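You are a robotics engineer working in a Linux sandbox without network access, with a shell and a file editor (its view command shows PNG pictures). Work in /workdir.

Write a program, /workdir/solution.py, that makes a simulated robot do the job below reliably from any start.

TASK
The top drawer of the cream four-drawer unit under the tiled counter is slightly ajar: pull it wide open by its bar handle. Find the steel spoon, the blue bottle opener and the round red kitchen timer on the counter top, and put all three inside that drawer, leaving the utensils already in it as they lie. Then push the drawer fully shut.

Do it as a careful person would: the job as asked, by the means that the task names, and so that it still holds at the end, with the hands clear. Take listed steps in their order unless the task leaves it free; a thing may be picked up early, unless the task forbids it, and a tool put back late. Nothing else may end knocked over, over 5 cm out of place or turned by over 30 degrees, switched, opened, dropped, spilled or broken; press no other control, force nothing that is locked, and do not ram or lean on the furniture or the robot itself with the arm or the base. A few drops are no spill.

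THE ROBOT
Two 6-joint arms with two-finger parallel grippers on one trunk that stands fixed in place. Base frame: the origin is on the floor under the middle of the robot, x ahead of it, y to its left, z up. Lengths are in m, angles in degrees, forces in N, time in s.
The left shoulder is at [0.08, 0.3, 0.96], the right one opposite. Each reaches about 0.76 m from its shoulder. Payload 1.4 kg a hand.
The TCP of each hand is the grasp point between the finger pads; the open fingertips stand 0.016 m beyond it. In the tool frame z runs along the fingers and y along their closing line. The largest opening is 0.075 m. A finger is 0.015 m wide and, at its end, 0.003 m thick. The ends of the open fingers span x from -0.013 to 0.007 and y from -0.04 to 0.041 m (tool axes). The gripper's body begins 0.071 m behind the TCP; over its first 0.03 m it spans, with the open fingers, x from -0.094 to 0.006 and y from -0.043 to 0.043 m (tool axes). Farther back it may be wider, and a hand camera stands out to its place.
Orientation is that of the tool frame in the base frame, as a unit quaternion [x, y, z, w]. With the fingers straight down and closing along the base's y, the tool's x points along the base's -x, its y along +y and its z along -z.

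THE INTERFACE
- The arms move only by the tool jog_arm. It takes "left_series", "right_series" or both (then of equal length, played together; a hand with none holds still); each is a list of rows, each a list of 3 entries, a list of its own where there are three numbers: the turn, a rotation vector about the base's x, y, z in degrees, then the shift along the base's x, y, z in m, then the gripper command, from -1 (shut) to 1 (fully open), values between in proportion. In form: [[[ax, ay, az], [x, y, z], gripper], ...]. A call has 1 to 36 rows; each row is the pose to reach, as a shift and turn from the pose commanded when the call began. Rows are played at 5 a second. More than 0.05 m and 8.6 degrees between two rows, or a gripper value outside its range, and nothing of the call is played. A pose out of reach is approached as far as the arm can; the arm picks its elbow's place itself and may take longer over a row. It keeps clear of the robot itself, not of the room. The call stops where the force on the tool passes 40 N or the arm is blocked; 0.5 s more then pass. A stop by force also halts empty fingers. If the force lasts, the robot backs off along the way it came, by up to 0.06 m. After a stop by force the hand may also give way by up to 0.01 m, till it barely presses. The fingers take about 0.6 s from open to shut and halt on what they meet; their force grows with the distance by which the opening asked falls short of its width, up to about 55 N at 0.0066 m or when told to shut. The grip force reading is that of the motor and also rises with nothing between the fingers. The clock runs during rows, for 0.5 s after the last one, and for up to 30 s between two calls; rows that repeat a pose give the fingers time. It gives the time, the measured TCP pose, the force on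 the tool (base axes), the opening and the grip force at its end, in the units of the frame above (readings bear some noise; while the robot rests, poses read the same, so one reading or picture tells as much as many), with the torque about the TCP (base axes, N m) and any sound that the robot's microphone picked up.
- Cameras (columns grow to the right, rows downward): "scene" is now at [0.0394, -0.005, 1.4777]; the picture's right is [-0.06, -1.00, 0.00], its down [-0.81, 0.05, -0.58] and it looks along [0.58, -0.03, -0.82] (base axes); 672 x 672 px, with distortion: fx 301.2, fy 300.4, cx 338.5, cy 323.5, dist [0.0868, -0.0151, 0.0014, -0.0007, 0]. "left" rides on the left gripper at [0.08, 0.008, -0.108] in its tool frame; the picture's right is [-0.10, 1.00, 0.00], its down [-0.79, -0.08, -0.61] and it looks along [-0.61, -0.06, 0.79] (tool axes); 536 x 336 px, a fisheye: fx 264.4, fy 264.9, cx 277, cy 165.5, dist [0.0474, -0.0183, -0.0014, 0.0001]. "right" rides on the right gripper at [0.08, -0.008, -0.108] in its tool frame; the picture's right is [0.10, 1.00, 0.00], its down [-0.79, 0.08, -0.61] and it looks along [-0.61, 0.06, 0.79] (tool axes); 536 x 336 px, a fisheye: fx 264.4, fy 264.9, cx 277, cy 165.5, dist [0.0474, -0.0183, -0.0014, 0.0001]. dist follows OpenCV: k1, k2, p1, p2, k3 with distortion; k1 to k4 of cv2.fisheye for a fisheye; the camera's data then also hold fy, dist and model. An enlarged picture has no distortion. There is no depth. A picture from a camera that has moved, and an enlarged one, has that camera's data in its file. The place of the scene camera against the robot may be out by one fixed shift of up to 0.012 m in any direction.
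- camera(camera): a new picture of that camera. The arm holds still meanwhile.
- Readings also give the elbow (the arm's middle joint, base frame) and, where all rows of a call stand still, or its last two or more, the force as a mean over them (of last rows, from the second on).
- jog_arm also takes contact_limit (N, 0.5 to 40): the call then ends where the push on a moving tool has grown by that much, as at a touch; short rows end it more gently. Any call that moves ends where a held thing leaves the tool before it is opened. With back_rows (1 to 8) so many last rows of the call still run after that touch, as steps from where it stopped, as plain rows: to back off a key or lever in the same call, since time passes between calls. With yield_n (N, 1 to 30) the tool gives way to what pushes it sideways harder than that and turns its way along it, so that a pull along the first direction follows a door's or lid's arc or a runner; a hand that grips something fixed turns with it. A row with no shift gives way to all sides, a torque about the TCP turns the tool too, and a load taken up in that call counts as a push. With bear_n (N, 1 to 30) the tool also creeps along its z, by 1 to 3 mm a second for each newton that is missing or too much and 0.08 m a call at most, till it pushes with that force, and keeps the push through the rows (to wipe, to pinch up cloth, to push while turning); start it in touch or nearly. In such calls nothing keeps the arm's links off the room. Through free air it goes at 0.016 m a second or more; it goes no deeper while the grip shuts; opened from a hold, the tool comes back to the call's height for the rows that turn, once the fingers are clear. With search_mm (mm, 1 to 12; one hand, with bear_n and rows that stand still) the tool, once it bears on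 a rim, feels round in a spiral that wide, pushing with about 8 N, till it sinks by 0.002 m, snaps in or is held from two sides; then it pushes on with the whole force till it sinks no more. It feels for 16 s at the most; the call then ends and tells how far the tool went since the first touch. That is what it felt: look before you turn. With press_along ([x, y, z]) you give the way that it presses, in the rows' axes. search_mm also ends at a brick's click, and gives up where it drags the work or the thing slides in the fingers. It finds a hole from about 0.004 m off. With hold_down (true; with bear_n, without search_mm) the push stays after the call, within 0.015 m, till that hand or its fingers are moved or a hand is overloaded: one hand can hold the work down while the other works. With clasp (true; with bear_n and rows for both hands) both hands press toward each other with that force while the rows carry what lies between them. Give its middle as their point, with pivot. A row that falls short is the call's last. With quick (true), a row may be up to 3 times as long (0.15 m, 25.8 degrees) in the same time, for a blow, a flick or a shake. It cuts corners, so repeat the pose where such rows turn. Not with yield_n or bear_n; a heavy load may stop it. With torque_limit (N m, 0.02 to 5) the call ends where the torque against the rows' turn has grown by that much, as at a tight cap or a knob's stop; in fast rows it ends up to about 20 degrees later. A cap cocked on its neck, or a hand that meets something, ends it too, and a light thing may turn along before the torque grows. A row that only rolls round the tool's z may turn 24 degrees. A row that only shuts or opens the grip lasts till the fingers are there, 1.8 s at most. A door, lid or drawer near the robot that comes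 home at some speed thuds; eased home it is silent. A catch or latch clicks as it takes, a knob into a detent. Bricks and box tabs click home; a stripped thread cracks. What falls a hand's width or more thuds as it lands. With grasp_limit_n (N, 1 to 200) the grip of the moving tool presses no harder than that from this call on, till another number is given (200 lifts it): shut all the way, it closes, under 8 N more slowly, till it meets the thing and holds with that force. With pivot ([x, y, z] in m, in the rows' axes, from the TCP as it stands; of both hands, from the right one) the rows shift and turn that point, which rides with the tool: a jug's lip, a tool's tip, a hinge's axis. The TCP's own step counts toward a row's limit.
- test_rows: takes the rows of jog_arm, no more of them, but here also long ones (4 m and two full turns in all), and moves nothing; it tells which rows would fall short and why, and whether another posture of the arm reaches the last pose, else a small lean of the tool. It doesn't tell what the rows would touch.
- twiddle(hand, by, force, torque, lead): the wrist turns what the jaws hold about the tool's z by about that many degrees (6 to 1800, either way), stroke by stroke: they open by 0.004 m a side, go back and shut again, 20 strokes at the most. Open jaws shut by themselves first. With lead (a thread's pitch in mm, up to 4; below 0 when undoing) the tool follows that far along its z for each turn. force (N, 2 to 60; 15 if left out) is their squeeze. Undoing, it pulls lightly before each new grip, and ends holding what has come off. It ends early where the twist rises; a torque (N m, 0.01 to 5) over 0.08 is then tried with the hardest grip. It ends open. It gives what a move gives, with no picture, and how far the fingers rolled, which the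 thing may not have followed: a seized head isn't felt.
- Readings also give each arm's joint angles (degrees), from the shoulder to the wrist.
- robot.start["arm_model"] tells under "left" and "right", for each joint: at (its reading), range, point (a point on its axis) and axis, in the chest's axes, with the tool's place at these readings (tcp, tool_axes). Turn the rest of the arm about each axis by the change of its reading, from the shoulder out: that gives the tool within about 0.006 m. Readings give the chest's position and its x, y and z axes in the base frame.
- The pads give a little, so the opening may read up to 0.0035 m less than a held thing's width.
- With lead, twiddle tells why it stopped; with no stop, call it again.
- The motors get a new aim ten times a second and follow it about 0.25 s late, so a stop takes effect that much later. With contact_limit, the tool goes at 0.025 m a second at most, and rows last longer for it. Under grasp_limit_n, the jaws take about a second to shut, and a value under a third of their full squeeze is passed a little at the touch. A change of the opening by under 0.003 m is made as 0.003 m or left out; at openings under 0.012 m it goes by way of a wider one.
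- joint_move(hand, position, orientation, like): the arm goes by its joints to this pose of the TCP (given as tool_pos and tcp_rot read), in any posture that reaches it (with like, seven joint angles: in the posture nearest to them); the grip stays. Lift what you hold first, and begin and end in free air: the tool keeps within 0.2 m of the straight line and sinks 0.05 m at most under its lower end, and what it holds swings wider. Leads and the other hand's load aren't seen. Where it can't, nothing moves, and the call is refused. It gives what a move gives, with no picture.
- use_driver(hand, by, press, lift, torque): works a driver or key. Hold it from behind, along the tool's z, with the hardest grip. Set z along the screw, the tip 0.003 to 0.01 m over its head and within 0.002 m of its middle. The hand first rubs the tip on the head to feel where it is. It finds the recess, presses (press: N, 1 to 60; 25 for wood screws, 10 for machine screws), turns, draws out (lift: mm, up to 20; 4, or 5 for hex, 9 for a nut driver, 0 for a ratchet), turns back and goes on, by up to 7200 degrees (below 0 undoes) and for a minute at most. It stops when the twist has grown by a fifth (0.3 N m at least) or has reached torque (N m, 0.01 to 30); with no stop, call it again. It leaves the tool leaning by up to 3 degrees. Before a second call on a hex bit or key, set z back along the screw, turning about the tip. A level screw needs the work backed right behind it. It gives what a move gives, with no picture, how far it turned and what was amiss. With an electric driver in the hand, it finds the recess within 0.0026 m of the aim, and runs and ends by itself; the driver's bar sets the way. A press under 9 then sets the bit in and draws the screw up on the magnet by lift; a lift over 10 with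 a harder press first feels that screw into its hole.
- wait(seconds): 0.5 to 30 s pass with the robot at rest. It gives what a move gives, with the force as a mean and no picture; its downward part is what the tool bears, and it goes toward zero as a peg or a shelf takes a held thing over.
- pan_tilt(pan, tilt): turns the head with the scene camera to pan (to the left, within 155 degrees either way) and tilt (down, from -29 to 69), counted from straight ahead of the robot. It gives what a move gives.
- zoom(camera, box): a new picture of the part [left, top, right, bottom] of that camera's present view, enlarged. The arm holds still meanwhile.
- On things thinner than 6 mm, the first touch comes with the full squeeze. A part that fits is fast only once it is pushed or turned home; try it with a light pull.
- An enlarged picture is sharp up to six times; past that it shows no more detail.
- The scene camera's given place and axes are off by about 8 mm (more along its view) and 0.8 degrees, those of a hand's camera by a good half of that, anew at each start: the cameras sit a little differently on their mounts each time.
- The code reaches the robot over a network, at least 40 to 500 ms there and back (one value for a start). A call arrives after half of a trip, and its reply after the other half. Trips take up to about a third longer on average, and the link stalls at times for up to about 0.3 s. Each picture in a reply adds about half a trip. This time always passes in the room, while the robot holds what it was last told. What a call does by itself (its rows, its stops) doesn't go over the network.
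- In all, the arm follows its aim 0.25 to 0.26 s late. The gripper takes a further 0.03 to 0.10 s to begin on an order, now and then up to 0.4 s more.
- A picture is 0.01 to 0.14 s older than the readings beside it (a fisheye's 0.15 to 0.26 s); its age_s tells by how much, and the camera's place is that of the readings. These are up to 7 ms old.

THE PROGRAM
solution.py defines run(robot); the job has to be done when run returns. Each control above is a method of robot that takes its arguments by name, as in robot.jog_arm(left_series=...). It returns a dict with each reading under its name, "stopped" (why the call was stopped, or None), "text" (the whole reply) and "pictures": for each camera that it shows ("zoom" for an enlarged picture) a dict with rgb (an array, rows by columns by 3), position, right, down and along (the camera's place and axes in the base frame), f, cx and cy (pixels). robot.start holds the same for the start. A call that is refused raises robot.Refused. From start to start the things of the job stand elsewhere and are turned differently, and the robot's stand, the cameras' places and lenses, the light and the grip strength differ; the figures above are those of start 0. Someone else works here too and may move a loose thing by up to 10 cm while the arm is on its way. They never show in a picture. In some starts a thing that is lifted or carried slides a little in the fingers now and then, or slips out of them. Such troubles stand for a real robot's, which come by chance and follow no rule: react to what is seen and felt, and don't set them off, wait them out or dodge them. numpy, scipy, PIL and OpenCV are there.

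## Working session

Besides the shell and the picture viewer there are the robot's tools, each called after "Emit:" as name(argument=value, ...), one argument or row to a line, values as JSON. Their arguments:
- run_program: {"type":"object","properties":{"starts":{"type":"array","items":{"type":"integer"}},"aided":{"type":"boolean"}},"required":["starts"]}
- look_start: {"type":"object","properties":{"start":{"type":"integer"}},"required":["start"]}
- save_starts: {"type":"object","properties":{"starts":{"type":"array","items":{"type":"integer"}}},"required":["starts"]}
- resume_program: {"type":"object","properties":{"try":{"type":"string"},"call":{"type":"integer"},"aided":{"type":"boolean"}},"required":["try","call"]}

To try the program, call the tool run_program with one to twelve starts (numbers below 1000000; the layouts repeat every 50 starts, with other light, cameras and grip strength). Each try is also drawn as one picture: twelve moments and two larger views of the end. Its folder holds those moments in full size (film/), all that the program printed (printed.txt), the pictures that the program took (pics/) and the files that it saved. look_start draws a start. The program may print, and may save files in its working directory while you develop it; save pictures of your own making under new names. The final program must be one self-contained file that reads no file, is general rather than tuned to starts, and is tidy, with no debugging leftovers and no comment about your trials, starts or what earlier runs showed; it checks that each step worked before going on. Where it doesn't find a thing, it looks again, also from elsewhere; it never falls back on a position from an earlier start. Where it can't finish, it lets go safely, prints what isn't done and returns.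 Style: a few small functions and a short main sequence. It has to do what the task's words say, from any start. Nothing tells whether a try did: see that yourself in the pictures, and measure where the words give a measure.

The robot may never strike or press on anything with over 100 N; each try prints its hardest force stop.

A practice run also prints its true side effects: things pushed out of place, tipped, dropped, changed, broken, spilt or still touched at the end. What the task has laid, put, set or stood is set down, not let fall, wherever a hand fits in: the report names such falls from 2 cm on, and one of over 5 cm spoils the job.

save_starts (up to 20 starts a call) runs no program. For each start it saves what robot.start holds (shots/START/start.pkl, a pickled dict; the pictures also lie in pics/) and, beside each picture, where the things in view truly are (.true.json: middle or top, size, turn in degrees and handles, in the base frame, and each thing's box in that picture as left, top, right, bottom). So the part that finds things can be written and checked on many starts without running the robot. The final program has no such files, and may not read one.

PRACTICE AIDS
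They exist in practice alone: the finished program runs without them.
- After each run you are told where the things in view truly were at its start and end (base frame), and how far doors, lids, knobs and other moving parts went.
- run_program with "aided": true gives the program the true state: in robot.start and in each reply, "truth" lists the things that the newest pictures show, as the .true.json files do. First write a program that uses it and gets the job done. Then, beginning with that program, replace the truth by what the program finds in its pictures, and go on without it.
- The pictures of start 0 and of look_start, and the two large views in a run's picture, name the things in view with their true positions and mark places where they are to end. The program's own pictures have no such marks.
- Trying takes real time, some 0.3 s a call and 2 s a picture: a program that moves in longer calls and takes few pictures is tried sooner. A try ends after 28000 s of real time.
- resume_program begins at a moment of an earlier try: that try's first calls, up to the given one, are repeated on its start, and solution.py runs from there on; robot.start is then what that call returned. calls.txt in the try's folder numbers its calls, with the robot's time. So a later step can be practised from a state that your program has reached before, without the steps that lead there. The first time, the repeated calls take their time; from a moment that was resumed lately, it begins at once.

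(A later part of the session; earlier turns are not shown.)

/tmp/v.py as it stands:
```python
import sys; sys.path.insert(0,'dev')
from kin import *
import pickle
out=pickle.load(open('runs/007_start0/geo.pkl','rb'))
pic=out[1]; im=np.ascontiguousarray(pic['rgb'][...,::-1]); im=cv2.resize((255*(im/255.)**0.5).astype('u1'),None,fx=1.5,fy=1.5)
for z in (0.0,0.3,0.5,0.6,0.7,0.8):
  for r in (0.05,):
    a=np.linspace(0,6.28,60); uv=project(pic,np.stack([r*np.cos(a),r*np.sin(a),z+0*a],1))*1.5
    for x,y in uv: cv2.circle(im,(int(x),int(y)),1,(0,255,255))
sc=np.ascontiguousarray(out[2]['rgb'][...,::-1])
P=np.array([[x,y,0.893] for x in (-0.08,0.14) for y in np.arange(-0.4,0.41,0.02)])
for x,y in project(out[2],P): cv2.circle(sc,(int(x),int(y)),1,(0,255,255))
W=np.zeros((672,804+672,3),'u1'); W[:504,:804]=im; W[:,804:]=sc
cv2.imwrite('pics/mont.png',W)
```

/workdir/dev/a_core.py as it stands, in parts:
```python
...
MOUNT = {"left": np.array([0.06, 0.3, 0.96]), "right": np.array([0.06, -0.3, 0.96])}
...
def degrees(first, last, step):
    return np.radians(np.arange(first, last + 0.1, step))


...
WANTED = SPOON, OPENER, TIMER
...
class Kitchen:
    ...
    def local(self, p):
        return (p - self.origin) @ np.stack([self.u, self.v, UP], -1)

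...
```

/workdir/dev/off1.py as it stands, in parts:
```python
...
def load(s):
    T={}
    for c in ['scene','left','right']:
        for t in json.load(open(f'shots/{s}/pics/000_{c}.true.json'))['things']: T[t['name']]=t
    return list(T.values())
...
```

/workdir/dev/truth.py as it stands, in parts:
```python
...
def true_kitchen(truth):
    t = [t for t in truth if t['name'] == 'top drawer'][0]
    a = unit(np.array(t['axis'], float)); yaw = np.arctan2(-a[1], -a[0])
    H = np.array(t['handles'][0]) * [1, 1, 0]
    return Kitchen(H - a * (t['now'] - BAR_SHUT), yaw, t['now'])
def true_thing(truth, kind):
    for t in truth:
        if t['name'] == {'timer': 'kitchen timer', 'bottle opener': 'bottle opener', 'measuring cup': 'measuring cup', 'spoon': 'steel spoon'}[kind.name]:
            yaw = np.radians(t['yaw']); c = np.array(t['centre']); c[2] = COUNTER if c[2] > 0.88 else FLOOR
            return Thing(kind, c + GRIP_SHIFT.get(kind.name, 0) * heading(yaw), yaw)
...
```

```bash
cd /workdir; cat dev/c_plan.py dev/d_arm.py
```

```text
# ---------------------------------------------------------------- planning

@dataclass
class Grasp:
    yaw: float
    tilt: float
    lean: float
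    offset: np.ndarray  # from the thing's place to the TCP
    clear: float
    score: float

    @property
    def R(self):
        return orient(self.yaw, self.tilt, self.lean)


@dataclass
class Move:
    thing: Thing
    grasp: Grasp
    goal: Thing
    p: np.ndarray  # the tool's pose that sets the thing on its goal
    R: np.ndarray
    score: float


def hover_gaps(kind):
    """How far short of a grip the hand stops to look."""
    return (0.085, 0.06) if kind is TIMER else (0.065, 0.04)


def plan_grasps(kitchen, arm, thing):
    """The ways to grip a thing where it lies, best first."""
    kind = thing.kind
    if kind is TIMER:
        yaw, tilt, lean, height = grid(degrees(-180, 170, 10), degrees(0, 64, 4), degrees(-6, 6, 6),
                                       [kind.grip_height, 0.033, 0.042])
        R = orient(yaw, tilt, lean)
        offset = height[:, None] * UP
        cost = 0.4 * (height - kind.grip_height) + 0.03 * np.abs(lean)
    else:
        yaw, tilt, lean, slide = grid(thing.yaw + np.r_[degrees(-12, 12, 6), degrees(168, 192, 6)],
                                      degrees(-25, 55, 5), degrees(-35, 35, 5), [-0.018, -0.008, 0.004])
        R = orient(yaw, tilt, lean)
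        sink = (kind.grip_height - tip_drop(R, kind.opening)) / R[:, 2, 2]
        offset = (slide[:, None] * heading(thing.yaw) + kind.grip_height * UP
                  - (sink[:, None] * R[..., 2]) + 0.003 * R[..., 0])
        cost = 0.04 * lean ** 2 + 0.04 * np.abs(np.sin(yaw - thing.yaw)) + 0.3 * np.abs(slide + 0.008)
    q, spare = arm.solve(thing.at + offset - np.reshape([0, *hover_gaps(kind)], (-1, 1, 1)) * R[..., 2], R)
    spare = spare.min(0)
    ok = np.flatnonzero(spare > 0.002)
    clear = kitchen.clearance(arm, q[:, ok], hand_balls(kind.opening), ignore=kind).min(0)
    score = np.minimum(clear, 0.015) + np.minimum(spare[ok], 0.015) - cost[ok] - 0.012 * (tilt[ok] - 0.15) ** 2
    return [Grasp(yaw[i], tilt[i], lean[i], offset[i], c, s)
            for s, c, i in sorted(zip(score, clear, ok), reverse=True) if c > 0.003]


def floor_room(kitchen, kind, at, yaw):
    """The room that a thing would have about it at each of these places in the drawer."""
    room = np.ones(len(at))
    for along, _, radius in kind.balls:
        part = at + along * heading(yaw)
        u, v, _ = kitchen.local(part).T
        gaps = [kitchen.free_floor(part), u - kitchen.bar_u - FRONT, SIDE - np.abs(v), -u]
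        for other in kitchen.things.values():
            if other.kind is not kind and other.at[2] < COUNTER:
                allowed = 0.006 * (other.kind in WANTED)
                gaps += [np.linalg.norm((part - ball[:3])[:, :2], axis=1) - ball[3] + allowed for ball in other.balls()]
        room = np.minimum(room, np.min(gaps, 0) - radius)
    return room


def plan_goals(kitchen, arm, thing, grasp):
    """Moves to well-spread places on the drawer's free floor for a thing held with this grasp, best first."""
    kind = thing.kind
    flip = np.pi * (np.cos(grasp.yaw - thing.yaw) < 0)
    depth, v, yaw = grid(np.arange(FRONT + 0.02, -kitchen.bar_u, 0.008), np.arange(0.02 - SIDE, SIDE, 0.008),
                         kitchen.yaw + degrees(0, 350, 10))
    at = kitchen.point(kitchen.bar_u + depth, v, FLOOR)
    room = floor_room(kitchen, kind, at, yaw)
    tilts, leans = (degrees(-5, 5, 5), [0.0]) if kind is TIMER else (degrees(-10, 10, 10), degrees(-24, 24, 12))
    i, tilt, lean = grid(np.flatnonzero(room > 0.005), tilts, leans)
    R = orient(yaw[i] + flip, grasp.tilt + tilt, grasp.lean + lean)
    p = at[i] + R @ (grasp.R.T @ (grasp.offset - kind.grip_height * UP)) + kind.grip_height * UP
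    p[:, 2] = np.maximum(p[:, 2], FLOOR + tip_drop(R, kind.width))
    q, spare = arm.solve(np.stack([p, p + 0.09 * UP]), R)
    spare = spare.min(0)
    score = (np.minimum(room[i], 0.022) + 0.5 * np.minimum(spare, 0.012)
             - 0.03 * np.abs(tilt) - 0.008 * np.abs(lean) - 0.02 * (grasp.lean + lean) ** 2)
    ok = np.flatnonzero(spare > 0.002)
    ok = ok[np.argsort(-score[ok])[:15000]]
    clear = kitchen.clearance(arm, q[:, ok], hand_balls(min(kind.width + 0.014, WIDEST)), ignore=kind).min(0)
    score[ok] += 1.5 * np.minimum(clear, 0.018)
    ok = ok[clear > 0.003]
    ok = ok[np.argsort(-score[ok])]
    cells = np.stack([depth / 0.02, v / 0.03, (yaw % np.pi) / 0.3 * (kind is not TIMER)], -1)[i[ok]].round()
    return [Move(thing, grasp, Thing(kind, at[i[n]], yaw[i[n]]), p[n], R[n], score[n] + grasp.score)
            for n in ok[np.sort(np.unique(cells, axis=0, return_index=True)[1])]]


def list_moves(kitchen, arm, thing):
    """The best moves for a thing, from several grasps that differ."""
    tried, moves = [], []
    for grasp in plan_grasps(kitchen, arm, thing):
        key = np.array([np.cos(grasp.yaw - thing.yaw) * (thing.kind is not TIMER), grasp.tilt, grasp.lean])
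        if len(tried) < 8 and len(moves) < 300 and all(np.abs(key - other).max() > 0.15 for other in tried):
            tried.append(key)
            moves += plan_goals(kitchen, arm, thing, grasp)[:80]
    return sorted(moves, key=lambda move: -move.score)[:150]


def plan_move(kitchen, arm, things):
    """The move to make next, chosen so that the other things find room too; None if there is none."""
    options = [moves for moves in (list_moves(kitchen, arm, thing) for thing in things) if moves]
    if not options:
        return None
    picks = np.ix_(*(range(len(moves)) for moves in options))
    balls = [np.array([move.goal.balls() for move in moves]) for moves in options]
    total = sum(np.array([move.score for move in moves])[pick] for moves, pick in zip(options, picks))
    for i, j in combinations(range(len(options)), 2):
        a, b = balls[i][:, None, :, None], balls[j][None, :, None, :]
        gap = (np.linalg.norm(a[..., :2] - b[..., :2], axis=-1) - a[..., 3] - b[..., 3]).min((2, 3))
        total = total + (np.minimum(gap, 0.018) + 3 * np.minimum(gap, 0))[picks[i], picks[j]]
    chosen = [moves[n] for moves, n in zip(options, np.unravel_index(total.argmax(), total.shape))]
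    note('packing', chosen)  # dbg
    return max(chosen, key=lambda move: min(move.grasp.clear, 0.01) - 0.002 * WANTED.index(move.thing.kind))


def plan_view(kitchen, arm, target, tilt):
    """Joint angles at which the hand, tilted about so far, has its camera on target; None if there are none."""
    yaw, tilts, gap = grid(degrees(-120, 120, 10), tilt + degrees(-10, 10, 10), np.arange(0.14, 0.33, 0.03))
    R = orient(yaw, tilts, 0)
    q, spare = arm.solve(target - gap[:, None] * R[..., 2], R)
    ok = np.flatnonzero(spare > 0.012)
    ok = ok[kitchen.clearance(arm, q[ok], hand_balls(WIDEST, tips=True)) > 0.05]
    cost = gap + 0.2 * np.abs(tilts - tilt) + 0.05 * np.abs(q[:, 4:]).sum(1)
    return q[ok[cost[ok].argmin()]] if len(ok) else None


def plan_slide(kitchen, arm, widest):
    """A grip on the bar that the arm can keep from ajar to widest, as a function from extensions to poses, or None."""
    side, along, tilt, first, last = (a[:, None] for a in grid(
        [-1, 1], [-0.04, 0, 0.04], degrees(-30, 30, 10), degrees(45, 80, 7), degrees(-10, 60, 5)))

    def pose(out, i=slice(None)):
        lean = first[i] + (last[i] - first[i]) * np.clip(out / widest, 0, 1)
        zero = np.zeros_like(lean)
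        R = orient((kitchen.yaw + side[i] * np.pi / 2 + zero).ravel(), (tilt[i] + zero).ravel(),
                   (-side[i] * lean).ravel()).reshape(*lean.shape, 3, 3)
        return kitchen.point(BAR_SHUT - out + zero, along[i] + zero, BAR + zero) + 0.004 * R[..., 2], R

    outs = np.linspace(AJAR - 0.01, widest, 9)
    q, spare = arm.solve(*pose(outs))
    clear = kitchen.clearance(arm, q, hand_balls(0.03), out=outs[:, None])
    spare, clear = spare.min(1), clear.min(1)
    score = (np.minimum(spare, 0.02) + np.minimum(clear, 0.025) - (spare < 0.003) - (clear < 0.012)
             - (0.008 * np.abs(tilt) + 0.005 * np.abs(first - last) + 0.05 * np.abs(along))[:, 0])
    best = score.argmax()
    return (lambda out: pose(np.atleast_1d(out), best)) if score[best] > -0.5 else None


def plan_opening(kitchen, arm):
    """The widest opening that keeps the drawer off its stop and off the robot's column, and the grip for it."""
    u, v, _ = kitchen.local(np.zeros(3))
    for widest in np.arange(TRAVEL - 0.015, 0.3, -0.01):
        if np.hypot(max(BAR_SHUT + PANEL - widest - u, 0), max(abs(v) - HALF, 0)) > 0.125:
            slide = plan_slide(kitchen, arm, widest)
            if slide:
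                return widest, slide
    raise Trouble("the arm cannot draw the drawer wide open from where the robot stands")


def plan_push(kitchen, arms):
    """The arm, and its pose, that best presses the shut drawer's front with its fingertips."""
    side, along, tilt, lean = grid([-1, 1], [-0.22, -0.17, 0.17], degrees(-40, 40, 10), degrees(50, 85, 7))
    R = orient(kitchen.yaw + side * np.pi / 2, tilt, -side * lean)
    p = kitchen.point(BAR_SHUT + PANEL + 0.005, along, BAR) - 0.016 * R[..., 2]
    plans = []
    for arm in arms:
        q, spare = arm.solve(p, R)
        spare = np.minimum(spare, arm.solve(p - 0.09 * kitchen.u, R)[1])
        clear = kitchen.clearance(arm, q, hand_balls(0), out=0)
        score = np.minimum(spare, 0.04) + 2 * np.minimum(clear, 0.02) + 0.03 * (R[..., 2] @ kitchen.u)
        best = score.argmax()
        plans.append((score[best], arm, p[best], R[best]))
    return max(plans, key=lambda plan: plan[0])[1:]


def plan_route(kitchen, arm, start, goal, balls, held=None):
    """Joint angles to pass on the way. A held thing is kept level, low and over the counter or the drawer."""
    def cost(vias):
        ends = np.broadcast_to(np.stack([start, goal]), (len(vias), 2, 6))
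        way = np.concatenate([ends[:, :1], vias, ends[:, 1:]], 1)
        q = way[:, :-1, None] + np.linspace(0.05, 1, 12)[:, None] * np.diff(way, axis=1)[:, :, None]
        clear = kitchen.clearance(arm, q, balls, ignore=held)
        p, R, _ = arm.forward(q)
        steps = np.linalg.norm(np.diff(p.reshape(len(p), -1, 3), axis=1, prepend=p[:, :1, 0]), axis=-1)
        each = 600 * np.maximum(0.035 - clear, 0) ** 2 + 40 * np.maximum(0.008 - clear, 0)
        if held:
            u, v, z = np.moveaxis(kitchen.local(p), -1, 0)
            beside = np.maximum(np.abs(v) - SIDE + 0.05, kitchen.bar_u + FRONT + 0.04 - u)
            each += 8 * np.clip(np.minimum(beside, 0.05 - u), 0, 0.1) + 1.5 * np.maximum(z - COUNTER, 0)
            each += 2 * np.linalg.norm(R[..., 2, :] - arm.forward(start)[1][2], axis=-1) ** 2
        each = each.reshape(steps.shape) * (steps + 0.01) / 0.3
        return each.sum(1) + 0.03 * np.linalg.norm(np.diff(way, axis=1), axis=-1).sum(1), clear.min((1, 2))

    rng = np.random.default_rng(0)
    best = start + np.array([[0.25], [0.5], [0.75]]) * (goal - start)
    if not held and cost(best[None])[1][0] > 0.035:
        return [goal]
    for spread in np.geomspace(0.5, 0.05, 12):
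        noise = rng.normal(size=(120, 3, 6)) * rng.integers(0, 2, (120, 3, 1)) + rng.normal(size=(120, 1, 6))
        vias = np.clip(best + spread * rng.uniform(0, 1, (120, 1, 1)) * noise, Q_LOW + 0.1, Q_HIGH - 0.02)
        vias[0] = best
        costs, clear = cost(vias)
        best = vias[costs.argmin()]
        clearest = clear[costs.argmin()]  # dbg
    note('route', arm.hand, held, clearest)  # dbg
    return [*best, goal]



# ---------------------------------------------------------------- moving

class Arm(Chain):
    """One arm of the robot. Its poses are true ones, as far as it is calibrated."""

    def __init__(self, robot, hand):
        super().__init__(MOUNT[hand])
        self.robot, self.hand, self.state = robot, hand, robot.start
        self.nominal = Chain(MOUNT[hand])
        self.opening = WIDEST
        self.first = self.q
        self.folded = np.radians([0 if hand == "left" else -60, -40, 120, 70, 0, 0])
        self.lens_fit, self.lens_error = 0.1, np.zeros(3)

    @property
    def reading(self):
        turn = Rotation.from_quat(self.state[self.hand + "_tcp_rot"])
        return np.array(self.state[self.hand + "_tool_pos"]), turn.as_matrix()

    @property
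    def q(self):
        return self.nominal.solve(*self.reading)[0]

    @property
    def p(self):
        return self.forward(self.q)[0]

    @property
    def R(self):
        return self.forward(self.q)[1]

    @property
    def width(self):
        return self.state[self.hand + "_width"]

    @property
    def force(self):
        return np.array(self.state[self.hand + "_contact_force"])

    def play(self, way, **limits):
        """Pass through these joint readings, one for each row; returns why it was stopped, or None."""
        way, start = np.array(way), self.q
        way += np.maximum(min(LEAST_BEND, start[2]) - way[:, 2:3], 0) * [0, -0.5, 1, -0.5, 0, 0]
        p, R, _ = self.nominal.forward(start)
        for first in range(0, len(way), 36):
            places, turns, _ = self.nominal.forward(way[first:first + 36])
            rows = [[Rotation.from_matrix(turn @ R.T).as_rotvec(degrees=True).tolist(), (place - p).tolist(),
                     2 * self.opening / WIDEST - 1] for place, turn in zip(places, turns)]
            self.state = self.robot.jog_arm(**{self.hand + "_series": rows}, **limits)
            if self.state["stopped"]:
                return self.state["stopped"]
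            p, R = places[-1], turns[-1]
        return None

    def line(self, p, R=None, step=0.025, **limits):
        turn = np.zeros(3) if R is None else Rotation.from_matrix(R @ self.R.T).as_rotvec()
        count = int(max(np.linalg.norm(p - self.p) / step, np.linalg.norm(turn) / 0.1)) + 1
        share = np.arange(1, count + 1)[:, None] / count
        way, _ = self.solve(self.p + share * (p - self.p), Rotation.from_rotvec(share * turn).as_matrix() @ self.R)
        return self.play(way, **limits)

    def settle(self, p, R, within=0.002):
        """Go to a pose close by, making up for the soft joints for as long as that brings it closer."""
        off = np.linalg.norm(p - self.p)
        for _ in range(4):
            if off < within or self.line(p, R):
                return
            before, off = off, np.linalg.norm(p - self.p)
            if off > max(0.7 * before, 0.004):
                return

    def follow(self, way, step=0.035):
        """Swing through these joint readings; returns why it was stopped, or None."""
        way = np.array([self.q, *way])
        fine = np.concatenate([np.linspace(a, b, 200) for a, b in zip(way, way[1:])])
        p, R, _ = self.forward(fine)
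        turns = Rotation.from_matrix(R[1:] @ np.swapaxes(R[:-1], 1, 2)).magnitude()
        rows = np.cumsum(np.maximum(np.linalg.norm(np.diff(p, axis=0), axis=1) / step, turns / 0.12))
        picks = np.searchsorted(rows, np.linspace(0, rows[-1], int(rows[-1]) + 2)[1:]) + 1
        return self.play(fine[np.minimum(picks, len(fine) - 1)])

    def travel(self, kitchen, goal):
        """Go round the furniture to these joint readings; after a stop, once more and slowly."""
        balls = hand_balls(self.opening, tips=True)
        if self.follow(plan_route(kitchen, self, self.q, goal, balls)):
            self.check(self.follow(plan_route(kitchen, self, self.q, goal, balls), step=0.012))

    def reach(self, kitchen, p, R):
        self.travel(kitchen, self.solve(p, R)[0])
        self.settle(p, R)

    def rest(self, kitchen):
        self.travel(kitchen, self.folded)

    def fold(self):
        """From the starting pose: rise over the counter's height, then draw back out of the view."""
        self.check(self.line(self.p + [-0.01, 0, 0.07]))
        self.check(self.follow([np.r_[self.q[0], self.folded[1:]], self.folded]))

    def check(self, stopped):
        if stopped:
            raise Trouble(f"the {self.hand} arm was stopped: {stopped}")

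    def grip(self, opening):
        self.opening = min(opening, WIDEST)
        self.play([self.q])

    def touch_down(self, lowest, force=3):
        """Let the tool creep down until it rests on something."""
        while self.p[2] > lowest:
            before = self.p[2]
            self.check(self.play([self.q] * 6, bear_n=force, press_along=[0, 0, -1]))
            note('touch', self.p[2] - before, self.force)  # dbg
            if before - self.p[2] < 0.008:
                return

    def snap(self):
        """A picture from the hand's camera, in the tool frame. The open fingers in it tell how the camera sits."""
        self.play([self.q])
        p, R = self.reading
        pic = carried(self.robot.camera(camera=self.hand)["pictures"][self.hand], -p @ R, R.T)
        if self.opening >= 0.05:
            fit, shift = find_fingers(pic, self.width)
            note('hand', self.hand, fit, shift)  # dbg
            if fit > self.lens_fit:
                self.lens_fit, self.lens_error = fit, shift
        return pic

    def posed(self, pic, q):
        """A picture that was snapped at these joint readings, in the base frame."""
        p, R, _ = self.forward(q)
        return carried(pic, p - R @ self.lens_error, R)

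    def look(self):
        return self.posed(self.snap(), self.q)

    def learn(self, q, eyes, rays, points):
        """Fit the joints' offsets and the mount so that these lines of sight, in the tool frame, meet their points."""
        def misses(x):
            chain = Chain(self.nominal.mount + x[6:], x[:6])
            p, R, _ = chain.forward(q)
            off = np.cross(((points - p)[:, None] @ R)[:, 0] - eyes, rays)
            at_first = chain.forward(self.first)[0] - self.nominal.forward(self.first)[0]
            return np.r_[off.ravel() / 0.003, (x[:6] - USUAL_OFFSETS) / OFFSET_SPREAD, at_first / [0.015, 0.015, 0.003]]

        x = np.zeros(9)
        for loss in ("linear", "cauchy"):
            x = least_squares(misses, x, loss=loss, f_scale=2, x_scale=0.01).x
        note('learn', len(q), np.degrees(x[:6]).round(1).tolist(), x[6:], 0.003 * np.linalg.norm(misses(x)[:-9].reshape(-1, 3), axis=1))  # dbg
        self.mount, self.offsets = self.nominal.mount + x[6:], x[:6]
```

```bash
cd /workdir; cat dev/e_job.py dev/z_dbg.py; cat dev/s.py dev/v.py
```

```text
# ---------------------------------------------------------------- looking

class Eye:
    """The scene camera, and what it has shown of the kitchen."""
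    GAZES = (-8, 52), (-28, 48), (8, 58)

    def __init__(self, robot):
        self.robot, self.gaze, self.view, self.kitchen = robot, None, None, None

    def gazes(self):
        """Turn the head to one direction after the other, for as long as the caller goes on looking."""
        for gaze in self.GAZES:
            if gaze != self.gaze:
                self.robot.pan_tilt(pan=gaze[0], tilt=gaze[1])
                self.gaze, self.view = gaze, self.robot.camera(camera="scene")["pictures"]["scene"]
            yield

    def picture(self, level, us, vs):
        return enlarge(self.robot, self.view, self.kitchen.point(*grid(us, vs, [level, COUNTER])))

    def find_kitchen(self):
        for _ in self.gazes():
            self.kitchen = find_counter(self.view)
            if self.sees_drawer():
                return self.kitchen
        raise Trouble("the drawer was not found")

    def sees_drawer(self):
        kitchen = self.kitchen
        pic = self.picture(FLOOR, [-TRAVEL, 0.02], [-0.3, 0.3])
        bar = find_bar(pic, kitchen, DRAWER, np.arange(AJAR, TRAVEL, 0.07), 0.05)
        if bar is not None:
            kitchen.origin, kitchen.out = kitchen.point(0, bar[1], 0), BAR_SHUT - bar[0]
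        return bar is not None

    def find_drawer(self):
        if not any(self.sees_drawer() for _ in self.gazes()):
            raise Trouble("the drawer was not found again")

    def sees_shut(self):
        for _ in self.gazes():
            bar = find_bar(self.picture(COUNTER, [-0.1, 0.06], [-0.2, 0.2]), self.kitchen, HANDLE, [0.02], 0.008)
            if bar is not None:
                return BAR_SHUT - bar[0] < 0.016
        return False

    def look_in_drawer(self, kinds):
        """Note where things of these kinds lie in the open drawer. Returns the picture."""
        kitchen = self.kitchen
        pic, depth = self.picture(FLOOR, [kitchen.bar_u, 0], [-0.3, 0.3]), -kitchen.bar_u - FRONT
        for kind in kinds:
            known = kitchen.things.get(kind)
            patch = (known.at, (0.04, 0.04)) if known else (kitchen.point(-depth / 2, 0, FLOOR), (depth / 2, SIDE))
            kitchen.enter(find_thing(pic, kitchen, kind, *patch))
        return pic

    def map_drawer(self):
        self.kitchen.free = map_floor(self.look_in_drawer([CUP]), self.kitchen)

    def look_on_counter(self, kinds):
        """Note afresh where things of these kinds lie on the counter."""
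        kitchen = self.kitchen
        kitchen.things = {kind: thing for kind, thing in kitchen.things.items() if kind not in kinds}
        for _ in self.gazes():
            for vs in ((-0.66, -0.04), (-0.3, 0.28)):
                pic = self.picture(COUNTER, [-0.02, 0.36], vs)
                for kind in kitchen.missing(kinds):
                    middle = kitchen.point(0.17, np.mean(vs), COUNTER)
                    kitchen.enter(find_thing(pic, kitchen, kind, middle, (0.17, np.ptp(vs) / 2)))
                if not kitchen.missing(kinds):
                    return


def look_by_hand(arm, kitchen, kinds):
    """Search the counter for missing things from above, with the hand's camera."""
    for v in np.arange(-0.55, 0.1, 0.15):
        middle = kitchen.point(0.15, v, COUNTER)
        q = plan_view(kitchen, arm, middle, 0.3)
        if q is not None and kitchen.missing(kinds):
            arm.travel(kitchen, q)
            pic = arm.look()
            for kind in kitchen.missing(kinds):
                kitchen.enter(find_thing(pic, kitchen, kind, middle, (0.14, 0.12)))
    arm.rest(kitchen)


def calibrate(arm, kitchen):
    """Learn where the hand truly is, from where its camera shows the things that the scene camera has found."""
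    views, sightings = [], []
    for thing in kitchen.things.values():
        for tilt in np.radians([40, 15, -10] if thing.kind is CUP else [35]):
            q = plan_view(kitchen, arm, thing.middle, tilt)
            if q is not None:
                arm.travel(kitchen, q)
                views.append((thing, arm.snap(), arm.q))
    arm.rest(kitchen)
    for thing, pic, q in views:
        pic, (p, R, _) = arm.posed(pic, q), arm.forward(q)
        fit, shift = locate(pic, thing.parts(), thing.middle, 0.06, thing.kind.colour)
        note('sight', thing.kind, fit, shift)  # dbg
        if fit > 0.2:
            eye = pic["position"]
            sightings.append((q, (eye - p) @ R, unit(thing.middle + shift - eye) @ R, thing.middle))
    if sightings:
        arm.learn(*map(np.array, zip(*sightings)))


# ---------------------------------------------------------------- the drawer

def take_bar(arm, kitchen, p, R):
    """Grip the drawer's bar, which is expected at tool pose p, R."""
    across, along = R[:, 1], R[:, 2]
    bar = kitchen.point(kitchen.bar_u, 0, BAR)
    arm.opening = 0.05
    arm.reach(kitchen, p - 0.055 * along, R)
    for deeper in (0.004, 0.018, 0.032):
        fit, shift = locate(arm.look(), placed(HANDLE, bar, turned(kitchen.yaw)), bar, 0.035, pale)
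        aim = p + (fit > 0.04) * (shift @ across) * across
        arm.settle(aim - 0.04 * along, R)
        arm.line(aim + deeper * along, R, step=0.008)
        arm.grip(0)
        note('bar grip', fit, shift @ R, arm.width, (arm.p - p) @ R)  # dbg
        if 0.006 < arm.width < 0.018:
            return
        arm.grip(0.05)
        arm.line(p - 0.055 * along, R)
    raise Trouble("the drawer's bar could not be gripped")


def slide_drawer(eye, arm, slide, out):
    """Take the bar, move the drawer towards this extension, let go and see where it has got to."""
    kitchen = eye.kitchen
    p, R = slide(kitchen.out)
    take_bar(arm, kitchen, p[0], R[0])
    offset = arm.p - p[0]
    p, R = slide(np.linspace(kitchen.out, out, int(abs(out - kitchen.out) / 0.013) + 2)[1:])
    if not arm.play(arm.solve(p + offset, R)[0]):
        arm.settle(p[-1] + offset, R[-1], within=0.006)
    kitchen.out = out - (arm.p - p[-1] - offset) @ kitchen.u
    note('slid', out, kitchen.out, arm.width, arm.force)  # dbg
    arm.grip(0.035)
    arm.line(arm.p - 0.045 * arm.R[:, 2])
    arm.rest(kitchen)
    eye.find_drawer()


def open_drawer(eye, arm, slide, widest):
    for _ in range(3):
        slide_drawer(eye, arm, slide, widest)
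        if eye.kitchen.out > widest - 0.035:
            return
    raise Trouble("the drawer did not come wide open")


def press_home(kitchen, arms):
    """Push the drawer's front with shut fingertips, gently, until it gives no more."""
    arm, p, R = plan_push(kitchen, arms)
    arm.opening = 0
    arm.reach(kitchen, p - (kitchen.out + 0.035) * kitchen.u, R)
    for limit in (16, 10, 10, 10, 10):
        before = arm.p
        stopped = arm.line(p + 0.04 * kitchen.u, R, step=0.005, contact_limit=limit)
        note('push', arm.hand, bool(stopped), (arm.p - p) @ kitchen.u, arm.force @ kitchen.u)  # dbg
        if not stopped or (arm.p - before) @ kitchen.u < 0.002:
            break
    arm.line(arm.p - 0.07 * kitchen.u, R)
    kitchen.out = 0.02
    arm.rest(kitchen)


def shut_drawer(eye, left, right, slide):
    for _ in range(4):
        if eye.kitchen.out > AJAR + 0.04:
            slide_drawer(eye, left, slide, AJAR)
        if eye.kitchen.out <= AJAR + 0.04:
            press_home(eye.kitchen, (left, right))
            if eye.sees_shut():
                return
            eye.find_drawer()
    raise Trouble("the drawer did not go fully shut")


# ---------------------------------------------------------------- the things

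def holds(arm, kind):
    return arm.opening == 0 and 0.4 * kind.width < arm.width < kind.width + 0.02


def pick(arm, kitchen, move, trust):
    """Look at a thing from close by, grip it and lift it a little."""
    thing, R = move.thing, move.grasp.R
    kind, along, shift = thing.kind, R[:, 2], np.zeros(3)
    p = thing.at + move.grasp.offset
    arm.opening = kind.opening
    arm.travel(kitchen, arm.solve(p - hover_gaps(kind)[0] * along, R)[0])
    for gap, reach in zip(hover_gaps(kind), (0.04, 0.015)):
        arm.settle(p + shift - gap * along, R)
        pic = arm.look()
        fit, change = locate(pic, placed(thing.parts(), shift, np.eye(3)), thing.middle + shift, reach, kind.colour,
                             (-0.008, -0.004, 0, 0.004, 0.008))
        note('hover', kind, fit, change @ R, pic, placed(thing.parts(), shift + change, np.eye(3)))  # dbg
        shift += change
        if fit < kind.fit * trust or np.linalg.norm(shift) > 0.02 / trust:
            raise Trouble(f"the {kind.name} is no longer where it was seen")
    if kind is TIMER:
        arm.check(arm.line(p + shift, R, step=0.006, contact_limit=20))
        arm.settle(p + shift, R)
    else:
        arm.check(arm.line(p + shift + 0.012 * UP, R, step=0.01))
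        arm.touch_down(p[2] - 0.02)
        arm.grip(kind.width + 0.014)
        arm.touch_down(p[2] - 0.02)
    arm.grip(0)
    note('grip', kind, arm.width, (arm.p - p - shift) @ R, arm.p[2] - p[2])  # dbg
    if holds(arm, kind):
        arm.line(arm.p + 0.025 * UP - 0.015 * along, step=0.012)
    if not holds(arm, kind):
        raise Trouble(f"the grip missed the {kind.name}")


def carry(arm, kitchen, move):
    """Bring the held thing to a place over its goal."""
    thing, grasp = move.thing, move.grasp
    held = thing.balls() - [*(thing.at + grasp.offset), 0]
    balls = np.r_[hand_balls(thing.kind.width), np.c_[held[:, :3] @ grasp.R, held[:, 3]]]
    for step in (0.025, 0.012):
        way = plan_route(kitchen, arm, arm.q, arm.solve(move.p + 0.07 * UP, move.R)[0], balls, thing.kind)
        stopped = arm.follow(way, step)
        if not holds(arm, thing.kind):
            raise Trouble(f"the {thing.kind.name} has slipped out")
        if not stopped:
            break
    arm.check(stopped)
    arm.settle(move.p + 0.06 * UP, move.R)


def slip(arm, move):
    """How far the held timer has slid in the fingers, as the hand's camera shows it."""
    thing, grasp = move.thing, move.grasp
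    pic, turn = arm.look(), arm.R @ grasp.R.T
    origin = arm.p - turn @ (thing.at + grasp.offset)
    parts = placed(thing.parts(), origin, turn)
    fit, shift = locate(pic, parts, origin + turn @ thing.middle, 0.025, red, np.arange(-0.01, 0.031, 0.005))
    note('hover', thing.kind, fit, shift @ arm.R, pic, placed(parts, shift, np.eye(3)))  # dbg
    return shift * (fit > TIMER.fit)


def lower(arm, move):
    """Let the held thing down until it rests. Returns how far above the drawer's floor that is."""
    p = move.p - (slip(arm, move) if move.thing.kind is TIMER else 0)
    arm.settle(p + 0.025 * UP, move.R)
    arm.touch_down(p[2] - 0.03)
    note('put', move.thing.kind, arm.width, arm.p - p, move.goal)  # dbg
    return arm.p[2] - p[2]


def put(arm, kitchen, move):
    """Set the held thing down on its goal or, where it does not get down to the floor, on another."""
    tried = []
    while True:
        carry(arm, kitchen, move)
        tried.append(move.goal.at)
        if lower(arm, move) < 0.016 or len(tried) == 3:
            break
        others = [other for other in plan_goals(kitchen, arm, move.thing, move.grasp)
                  if np.linalg.norm(tried - other.goal.at, axis=1).min() > 0.025]
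        if not others:
            break
        arm.line(arm.p + 0.05 * UP, step=0.012)
        move = others[0]
    kitchen.enter(move.goal)


def let_go(arm, kitchen):
    """Open the fingers a little, with anything in them set down first, and take the arm out of the view."""
    if arm.opening == 0 and arm.width > 0.003:
        arm.touch_down(FLOOR - 0.01)
    across = arm.R[:, 1]
    arm.grip(max(arm.width + 0.014, arm.opening))
    arm.line(arm.p + 0.025 * unit(UP - across[2] * across), step=0.012)
    arm.line(arm.p + 0.06 * UP)
    arm.rest(kitchen)


def stow_things(eye, arm, waiting):
    """Put the things into the drawer one by one, and strike each off the waiting list."""
    kitchen, lifted, trust = eye.kitchen, set(), dict.fromkeys(WANTED, 1.0)
    for _ in range(12):
        eye.look_on_counter(waiting)
        eye.look_in_drawer([kind for kind in (CUP, *WANTED) if kind is CUP or kind in lifted and not kitchen.on_counter(kind)])
        if kitchen.missing(waiting):
            look_by_hand(arm, kitchen, waiting)
        waiting[:] = [kind for kind in waiting if kind not in kitchen.things or kitchen.on_counter(kind)]
        move = plan_move(kitchen, arm, [kitchen.things[kind] for kind in waiting if kind in kitchen.things])
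        if not move:
            break
        kind = move.thing.kind
        try:
            pick(arm, kitchen, move, trust[kind])
            lifted.add(kind)
            put(arm, kitchen, move)
            waiting.remove(kind)
        except Trouble as trouble:
            print(f"Trying again, as {trouble}.")
            trust[kind] *= 0.75
        let_go(arm, kitchen)
        note('check', eye, kind)  # dbg
        if not waiting:
            return
    if waiting:
        raise Trouble("not every thing could be found, reached and kept hold of")


def run(robot):
    eye, left, right = Eye(robot), Arm(robot, "left"), Arm(robot, "right")
    waiting = list(WANTED)
    try:
        left.fold()
        right.fold()
        kitchen = eye.find_kitchen()
        eye.look_on_counter(WANTED)
        widest, slide = plan_opening(kitchen, left)
        open_drawer(eye, left, slide, widest)
        eye.map_drawer()
        calibrate(right, kitchen)
        stow_things(eye, right, waiting)
        shut_drawer(eye, left, right, slide)
    except (Trouble, robot.Refused) as trouble:
        print(f"Not done: {trouble}.")

import pickle,time
LOG=[]; LAST=[None]; CUR={}
class Spy:
    def __init__(s,robot): s._r=robot; s.start=robot.start; s.Refused=robot.Refused
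    def __getattr__(s,n):
        f=getattr(s._r,n)
        def g(**kw):
            r=f(**kw); CUR['n']=CUR.get('n',0)+1
            if r.get('stopped'): say('STOP',n,r['stopped'])
            if r.get('truth'): LAST[0]=r['truth']
            if n in('zoom','camera'):
                for c,p in r['pictures'].items(): LOG.append(dict(tag=c,pic=p,truth=LAST[0],n=CUR['n']))
            return r
        return g
OUT=[]
def fmt(a):
    if isinstance(a,Kind): return a.name[:5]
    if isinstance(a,np.ndarray): return str((a*(1e3 if np.abs(a).max()<1.0 else 1)).round().astype(int).tolist()).replace(' ','')
    if isinstance(a,(float,np.floating)): return f'{a:.3f}'
    if isinstance(a,Thing): return f'({fmt(a.at)} y{np.degrees(a.yaw)%360:.0f})'
    return str(a)[:90]
def say(*a): OUT.append(f"{CUR.get('n',0)} "+' '.join(fmt(x) for x in a))
def seen(kind,fit,thing,pic):
    LOG[-1].setdefault('draw',[]).append((pic,thing.parts(),fit)); say('seen',kind,fit,thing)
def note(tag,*a):
    if tag=='hover': LOG[-1].setdefault('draw',[]).append((a[3],a[4],a[1])); LOG[-1]['kind']=a[0].name; a=a[:3]
    if tag=='packing': a=[f"{m.thing.kind.name[:5]} t{np.degrees(m.grasp.tilt):.0f} l{np.degrees(m.grasp.lean):.0f} c{m.grasp.clear*1e3:.0f} {fmt(m.goal)}" for m in a[0]]
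    if tag=='route' and not a[1] and a[2]>0.02: return
    if tag=='check':
        eye,kind=a; k=eye.kitchen; g=k.things.get(kind)
        if g is None or g.at[2]>RIM: return
        t=find_thing(eye.picture(FLOOR,[k.bar_u,0],[-0.3,0.3]),k,kind,g.at,(0.05,0.05))
        a=(kind,(k.local(g.at)-[k.bar_u,0,0])[:2],t and (k.local(t.at)-k.local(g.at))[:2],t and round((np.degrees(t.yaw-g.yaw)+180)%360-180))
    say(tag,*a)
_run=run
def run(robot):
    try: _run(Spy(robot))
    finally:
        pickle.dump(LOG,open('log.pkl','wb')); open('notes.txt','w').write('\n'.join(OUT)+'\n')
import sys,glob,re
for f in sorted(glob.glob(f'runs/{sys.argv[1]}*/notes.txt')):
    out=[]; low=[]
    for l in open(f):
        w=l.split()
        if len(w)<2: continue
        n,t=w[0],w[1]
        if t=='learn': out.append('L'+w[2]+' d4='+w[6]+w[-1])
        elif t=='bar' and w[2]=='grip': out.append(f'B{w[3][:4]} w{w[5][3:]}')
        elif t=='hover': out.append(f'{w[2][:2]}{w[3][1:4]}{w[4]}')
        elif t=='grip': out.append(f'G w{w[3][3:]} z{float(w[5])*1e3:.0f}')
        elif t=='put': out.append(f'P{w[4]}')
        elif t=='check': out.append('C'+' '.join(w[3:])+'\n    ')
        elif t=='push': out.append(f'U{w[2][0]}{float(w[4])*1e3:.0f}')
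        elif t=='STOP' and 'as much as was asked' not in l: out.append(f'**#{n} '+l.split('):')[-1].strip()[:30]+'**')
        elif t=='route' and float(w[4])<0.006: out.append(f'!r#{n}{w[2][0]}{w[3][0]}{float(w[4])*1e3:.0f}')
        elif t in('drag','hook'): out.append(' '.join(w[1:]))
        elif t=='bar': last=w[3]
    print(f.split('/')[1],' '.join(out),last)
# usage: v.py run n1 n2 ... | hover | all
exec(open('dev/lib.py').read())
ims=[]
for n,L in logs(sys.argv[1]):
    for e in L:
        if str(e['n']) in sys.argv[2:] or ('hover' in sys.argv and 'kind' in e) or e.get('kind','--')[:2] in sys.argv[2:]:
            im=e['pic']['rgb'].copy(); t=f"{n[4:]} #{e['n']}"
            for pic,parts,fit in e.get('draw',[]): draw(im,pic,parts); t+=f' {fit:.2f}'
            ims.append(label(im,t))
tile(ims,3,scale=0.8 if ims[0].shape[0]>400 else 1)
```

```bash
cd /workdir; cat dev/lib.py dev/off1.py dev/truth.py; ls runs | tail -15; python dev/s.py 020
```

```text
import sys,pickle,glob,re,time
for f in ('a_core','b_cam','truth'): exec(open(f'dev/{f}.py').read())
def tile(ims,cols,out='pics/mont.png',scale=1):
    h=max(m.shape[0] for m in ims); w=max(m.shape[1] for m in ims)
    W=np.zeros((h*((len(ims)+cols-1)//cols),w*cols,3),'u1')
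    for i,m in enumerate(ims): W[h*(i//cols):h*(i//cols)+m.shape[0],w*(i%cols):w*(i%cols)+m.shape[1]]=m if m.ndim==3 else m[...,None]
    if scale!=1: W=cv2.resize(W,None,fx=scale,fy=scale,interpolation=cv2.INTER_AREA)
    cv2.imwrite(out,W[...,::-1])
def label(im,t,y=14):
    im=np.ascontiguousarray(im); cv2.putText(im,t,(3,y),0,0.5,(0,0,0),3); cv2.putText(im,t,(3,y),0,0.5,(255,255,0)); return im
def logs(pat='0'):
    for f in sorted(glob.glob(f'runs/{pat}*/log.pkl')):
        yield f.split('/')[1],pickle.load(open(f,'rb'))
def gridrect(pic,o,a,b,ra,rb,res=0.0003,g=0.01):
    A=np.arange(*ra,res); B=np.arange(*rb,res)
    uv=project(pic,o+A[None,:,None]*a+B[:,None,None]*b).astype('f4')
    im=cv2.remap(np.ascontiguousarray(pic['rgb']),uv[...,0],uv[...,1],cv2.INTER_CUBIC)
    for k in np.arange(np.ceil(ra[0]/g),ra[1]/g):
        x=min(int((k*g-ra[0])/res),im.shape[1]-1); im[::4,x]=(255,0,255); cv2.putText(im,f'{k*g*100:.0f}',(x+2,12),0,0.35,(255,0,255))
    for k in np.arange(np.ceil(rb[0]/g),rb[1]/g):
        y=min(int((k*g-rb[0])/res),im.shape[0]-1); im[y,::4]=(255,0,255); cv2.putText(im,f'{k*g*100:.0f}',(2,y+12),0,0.35,(255,0,255))
    return im
def draw(im,pic,parts,c=(0,255,0)):
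    for pts,_ in parts: cv2.polylines(im,[cv2.convexHull(np.int32(16*project(pic,pts)))],True,c,1,cv2.LINE_AA,4)

SEEN=[]
def seen(kind,fit,thing,pic): SEEN.append((kind.name,fit,thing))
NOTES=[]
def note(*a): NOTES.append(a)
import json,sys,time
for f in ('a_core','c_plan','truth'): exec(open(f'dev/{f}.py').read())
def note(*a): pass
RIGHT,LEFT=Chain(MOUNT['right']),Chain(MOUNT['left'])
def load(s):
    T={}
    for c in ['scene','left','right']:
        for t in json.load(open(f'shots/{s}/pics/000_{c}.true.json'))['things']: T[t['name']]=t
    return list(T.values())
def setup(s):
    T=load(s); k=true_kitchen(T); k.out=plan_opening(k,LEFT)[0]-0.005; k.free=true_free()
    for kind in WANTED:
        th=true_thing(T,kind)
        if th: k.things[kind]=th
    k.things[CUP]=Thing(CUP,k.point(k.bar_u+0.238,-0.16,FLOOR),k.yaw)
    return k
if __name__=='__main__':
  for s in (map(int,sys.argv[1:]) if len(sys.argv)>1 else range(38)):
    k=setup(s); t0=time.time(); out=f'{s:2d} {k.out:.2f}'
    while True:
        todo=[t for t in k.things.values() if t.at[2]>0.85]
        m=plan_move(k,RIGHT,todo)
        if not m: out+=' | NONE '+' '.join(t.kind.name+str(len(plan_grasps(k,RIGHT,t))) for t in todo) if todo else ''; break
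        g=m.grasp; l=k.local(m.goal.at); room=floor_room(k,m.goal.kind,m.goal.at[None],np.array([m.goal.yaw]))[0]
        cl=k.clearance(RIGHT,RIGHT.solve(m.p,m.R)[0],hand_balls(min(m.thing.kind.width+.014,WIDEST)),ignore=m.thing.kind)
        out+=' | %s t%.0f l%.0f c%.0f > %.2f %.2f y%.0f r%.0f c%.0f'%(m.thing.kind.name[:2],np.degrees(g.tilt),np.degrees(g.lean),g.clear*1e3,l[0]-k.bar_u,l[1],np.degrees(m.goal.yaw-k.yaw)%360,room*1e3,cl*1e3)
        k.things[m.thing.kind]=m.goal
    print(out,round(time.time()-t0),flush=True)
GRIP_SHIFT = {'bottle opener': -0.002, 'spoon': 0.008, 'measuring cup': -0.0435}
def true_kitchen(truth):
    t = [t for t in truth if t['name'] == 'top drawer'][0]
    a = unit(np.array(t['axis'], float)); yaw = np.arctan2(-a[1], -a[0])
    H = np.array(t['handles'][0]) * [1, 1, 0]
    return Kitchen(H - a * (t['now'] - BAR_SHUT), yaw, t['now'])
def true_thing(truth, kind):
    for t in truth:
        if t['name'] == {'timer': 'kitchen timer', 'bottle opener': 'bottle opener', 'measuring cup': 'measuring cup', 'spoon': 'steel spoon'}[kind.name]:
            yaw = np.radians(t['yaw']); c = np.array(t['centre']); c[2] = COUNTER if c[2] > 0.88 else FLOOR
            return Thing(kind, c + GRIP_SHIFT.get(kind.name, 0) * heading(yaw), yaw)
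def true_free():
    C = Kitchen.CELL
    m = np.zeros((int((BACK - FRONT) / C), int(2 * SIDE / C)), bool)
    for u0, u1, v0, v1 in [(.136, .27, .158, .182), (.27, .426, .142, .198), (.148, .31, .072, .088), (.31, .414, .053, .107), (.131, .35, -.007, .007), (.35, .43, -.024, .024), (.211, .3, -.075, -.065), (.3, .351, -.085, -.055)]:
        m[int((u0 - FRONT) / C):int((u1 - FRONT) / C), int((v0 + SIDE) / C):int((v1 + SIDE) / C)] = 1
    return ndimage.distance_transform_edt(~m) * C
017_start51
018_start102
018_start110
018_start137
018_start156
018_start53
019_start51
020_start50
020_start52
020_start53
020_start54
020_start55
020_start56
020_start57
020_start58
020_start50 B0.32 w11 L5 d4=1.9,[3,4,3,3,1] sp.50[-8,6,5] sp.41[-6,0,6] G w09 z-3 P[2,0,-2] C[348,-211] [-12,-10] -7
     bo.21[0,-3,9] bo.15[-3,0,8] G w18 z-5 !r#86rb-11 P[2,6,9] C[116,-75] [-4,-3] -1
     ti.61[-1,-5,4] ti.59[-3,0,3] G w61 z-7 ti.36[-7,-2,1] P[1,2,2] C[148,-195] [-1,-5] -25
     B0.20 w11 !r#144rN0 Ur-13 Ur-13 !r#151rN2 [7,0,789]
020_start52 B0.29 w11 L5 d4=-0.8,[2,1,1,2,3] sp.47[3,-2,10] sp.43[-5,-2,-7] G w08 z0 !r#57rs-1 P[2,3,15] C[108,-51] None None
     bo.26[-2,3,8] bo.25[-2,2,8] G w19 z-3 !r#90rb-10 P[1,0,13] C[124,77] [8,-2] -3
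     ti.33[-1,-3,8] ti.26[-3,1,3] G w60 z-0 !r#118rt5 ti.12[2,-1,-5] P[1,3,2] C[148,-179] [4,-3] -90
     B0.20 w11 !r#143rN-11 Ur-63 Ur-57 Ur-57 Ul-20 Ul-19 [19,-13,789]
020_start53 B0.12 w12 L6 d4=6.0,[1,1,2,2,1,3] sp.53[2,2,9] sp.49[0,-8,-8] G w09 z-3 P[4,5,-1] C[156,-171] [-8,-3] -10
     bo.29[1,-8,1] bo.26[-4,-2,3] G w17 z-2 P[8,3,-3] C[404,-163] [-4,5] -2
     ti.55[-1,-2,9] ti.46[-3,0,3] G w61 z-6 !r#127rt3 ti.30[-13,4,8] P[5,5,-1] C[148,-67] [3,-12] -46
     B0.14 w11 !r#157rN2 Ur-12 Ur-12 [9,2,789]
020_start54 B0.19 w11 L5 d4=2.6,[1,2,2,3,3] sp.32[-1,16,7] sp.32[4,14,-8] sp.37[0,1,4] G w07 z-4 P[2,0,15] C[164,-195] [35,-46] 24
     bo.18[2,11,9] bo.20[-4,-2,7] G w16 z-12 !r#100rb-6 P[7,9,0] C[132,-91] [-15,22] -1
     ti.49[-3,-9,8] ti.56[-3,-2,8] G w61 z-9 ti.48[-10,1,5] P[5,4,10] C[348,-211] [-1,-10] -45
     B0.29 w11 !r#162lN-19 Ul8 Ul9 !r#168lN-9 [19,4,789]
020_start55 B0.20 w00 B0.22 w12 L5 d4=3.9,[3,3,2,3,4] sp.63[4,6,6] sp.08[5,0,-2] sp.54[9,3,0] sp.49[2,2,-8] G w09 z-8 P[2,3,-3] C[164,-203] [-5,-1] -4
     bo.33[0,6,9] bo.34[-5,-1,6] G w18 z-8 !r#122rb-8 P[5,7,-4] C[108,-75] [0,-2] -2
     ti.58[-4,-7,7] ti.52[-5,2,6] G w61 z-6 ti.40[-8,3,6] P[0,1,16] C[164,-75] [0,-15] -36
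     B0.23 w11 **#180 the held thing left the tool; ** !r#184lN-7 Ul9 Ul9 !r#191lN4 [16,4,789]
020_start56 B0.29 w12 L5 d4=-0.7,[1,1,2,1,0] sp.55[4,0,6] sp.55[1,-1,0] G w08 z1 P[2,2,2] C[100,-75] [-6,16] -1
     bo.29[-1,0,9] bo.26[0,0,0] G w18 z1 !r#88rb-3 P[2,2,1] C[172,-91] [-4,2] 1
     ti.59[4,1,2] ti.58[0,1,0] G w61 z-6 ti.49[-8,0,6] P[2,3,-5] C[148,-203] [0,-1] -44
     B0.32 w11 !r#150rN-12 **#153 the force on the tool passed i** Ur-18 Ur-18 [5,0,789]
020_start57 B0.22 w12 L5 d4=-4.5,[2,3,2,2,1] sp.36[3,-7,-7] sp.48[4,-3,-7] G w07 z0 P[5,7,2] C[108,-139] [-12,13] 2
     bo.22[1,-4,5] bo.20[2,-3,1] G w21 z2 !r#90rb5 P[2,4,2] C[148,-99] [1,-5] 2
     ti.61[5,0,-2] ti.60[1,0,0] G w61 z-1 ti.44[2,0,1] P[-1,0,1] C[148,-211] [-3,0] -46
     B0.21 w12 B0.06 w00 B0.04 w00 B0.04 w00 [-119,-34,789]
020_start58 B0.14 w12 L6 d4=0.7,[1,1,2,2,3,3] sp.50[-6,-7,-7] sp.49[3,-1,-3] G w07 z-7 P[1,3,1] C[156,-155] [4,7] -6
     bo.40[4,3,6] bo.34[-4,0,7] G w18 z-9 !r#92rb-1 P[4,6,1] C[116,-99] [1,3] -2
     ti.63[-1,-2,4] ti.62[-3,-1,3] G w61 z-6 ti.44[4,1,-3] P[0,0,-2] C[356,-211] [0,3] -55
     B0.15 w12 !r#154lN-16 Ul-1 Ul-1 !r#159lN3 [6,-1,789]
```

```bash
cd /workdir; cat > dev/t21.py <<'E'
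import sys; sys.argv=sys.argv[:1]; __name__='x'
exec(open('dev/off1.py').read())
rows=[];aj=[]
for s in range(38):
    T=load(s); k=true_kitchen(T); aj.append(round(k.out,3))
    for kind in WANTED:
        th=true_thing(T,kind)
        if not th: print('none',s,kind.name); continue
        d=th.at-MOUNT['right']; dl=th.at-MOUNT['left']
        rel=np.degrees(th.yaw-np.arctan2(d[1],d[0]))
        l=k.local(th.at)
        rows.append((np.hypot(*d[:2]),np.hypot(*dl[:2]),s,kind.name[:5],(rel+180)%360-180,l[0],l[1],np.degrees(k.yaw),*k.local(MOUNT['right'])[:2]))
rows.sort(reverse=True)
for r in rows[:16]: print('%.3f L%.3f s%d %s rel%.0f u%.3f v%.3f kyaw%.0f mount u%.2f v%.2f'%r)
print(sorted(aj))
print(np.round(np.percentile([r[0] for r in rows],[0,10,25,50,75,90,95]),3))
E
python dev/t21.py
```

```text
none 7 timer
none 9 spoon
none 20 bottle opener
0.784 L0.808 s37 bottl rel56 u0.173 v-0.222 kyaw-0 mount u-0.56 v-0.49
0.761 L0.878 s10 timer rel-161 u0.210 v-0.181 kyaw-45 mount u-0.22 v-0.81
0.706 L0.792 s2 bottl rel-35 u0.115 v-0.298 kyaw-0 mount u-0.56 v-0.49
0.695 L0.690 s2 timer rel-61 u0.060 v-0.184 kyaw-0 mount u-0.56 v-0.49
0.692 L0.824 s15 timer rel57 u0.166 v-0.185 kyaw-45 mount u-0.22 v-0.76
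0.688 L0.686 s32 timer rel12 u0.054 v-0.188 kyaw-0 mount u-0.56 v-0.49
0.679 L0.932 s32 spoon rel-176 u0.114 v-0.529 kyaw-0 mount u-0.56 v-0.49
0.670 L0.920 s37 spoon rel-170 u0.105 v-0.522 kyaw-0 mount u-0.56 v-0.49
0.661 L0.760 s32 bottl rel12 u0.071 v-0.308 kyaw-0 mount u-0.56 v-0.49
0.645 L0.860 s2 spoon rel-179 u0.080 v-0.461 kyaw-0 mount u-0.56 v-0.49
0.644 L0.739 s37 timer rel-149 u0.051 v-0.299 kyaw-0 mount u-0.56 v-0.49
0.639 L0.895 s3 timer rel-45 u0.201 v-0.278 kyaw-45 mount u-0.27 v-0.71
0.633 L0.777 s23 timer rel-147 u0.126 v-0.180 kyaw-45 mount u-0.22 v-0.71
0.633 L0.777 s1 timer rel-147 u0.126 v-0.180 kyaw-45 mount u-0.22 v-0.71
0.632 L0.735 s26 timer rel118 u0.080 v-0.204 kyaw-45 mount u-0.22 v-0.76
0.632 L0.859 s0 bottl rel-131 u0.214 v-0.250 kyaw-45 mount u-0.22 v-0.71
[0.05, 0.05, 0.05, 0.05, 0.05, 0.05, 0.05, 0.05, 0.05, 0.05, 0.05, 0.05, 0.05, 0.05, 0.05, 0.05, 0.05, 0.05, 0.05, 0.05, 0.05, 0.05, 0.05, 0.05, 0.05, 0.05, 0.05, 0.05, 0.05, 0.05, 0.05, 0.05, 0.05, 0.05, 0.05, 0.05, 0.05, 0.05]
[0.315 0.412 0.472 0.526 0.599 0.639 0.683]
```

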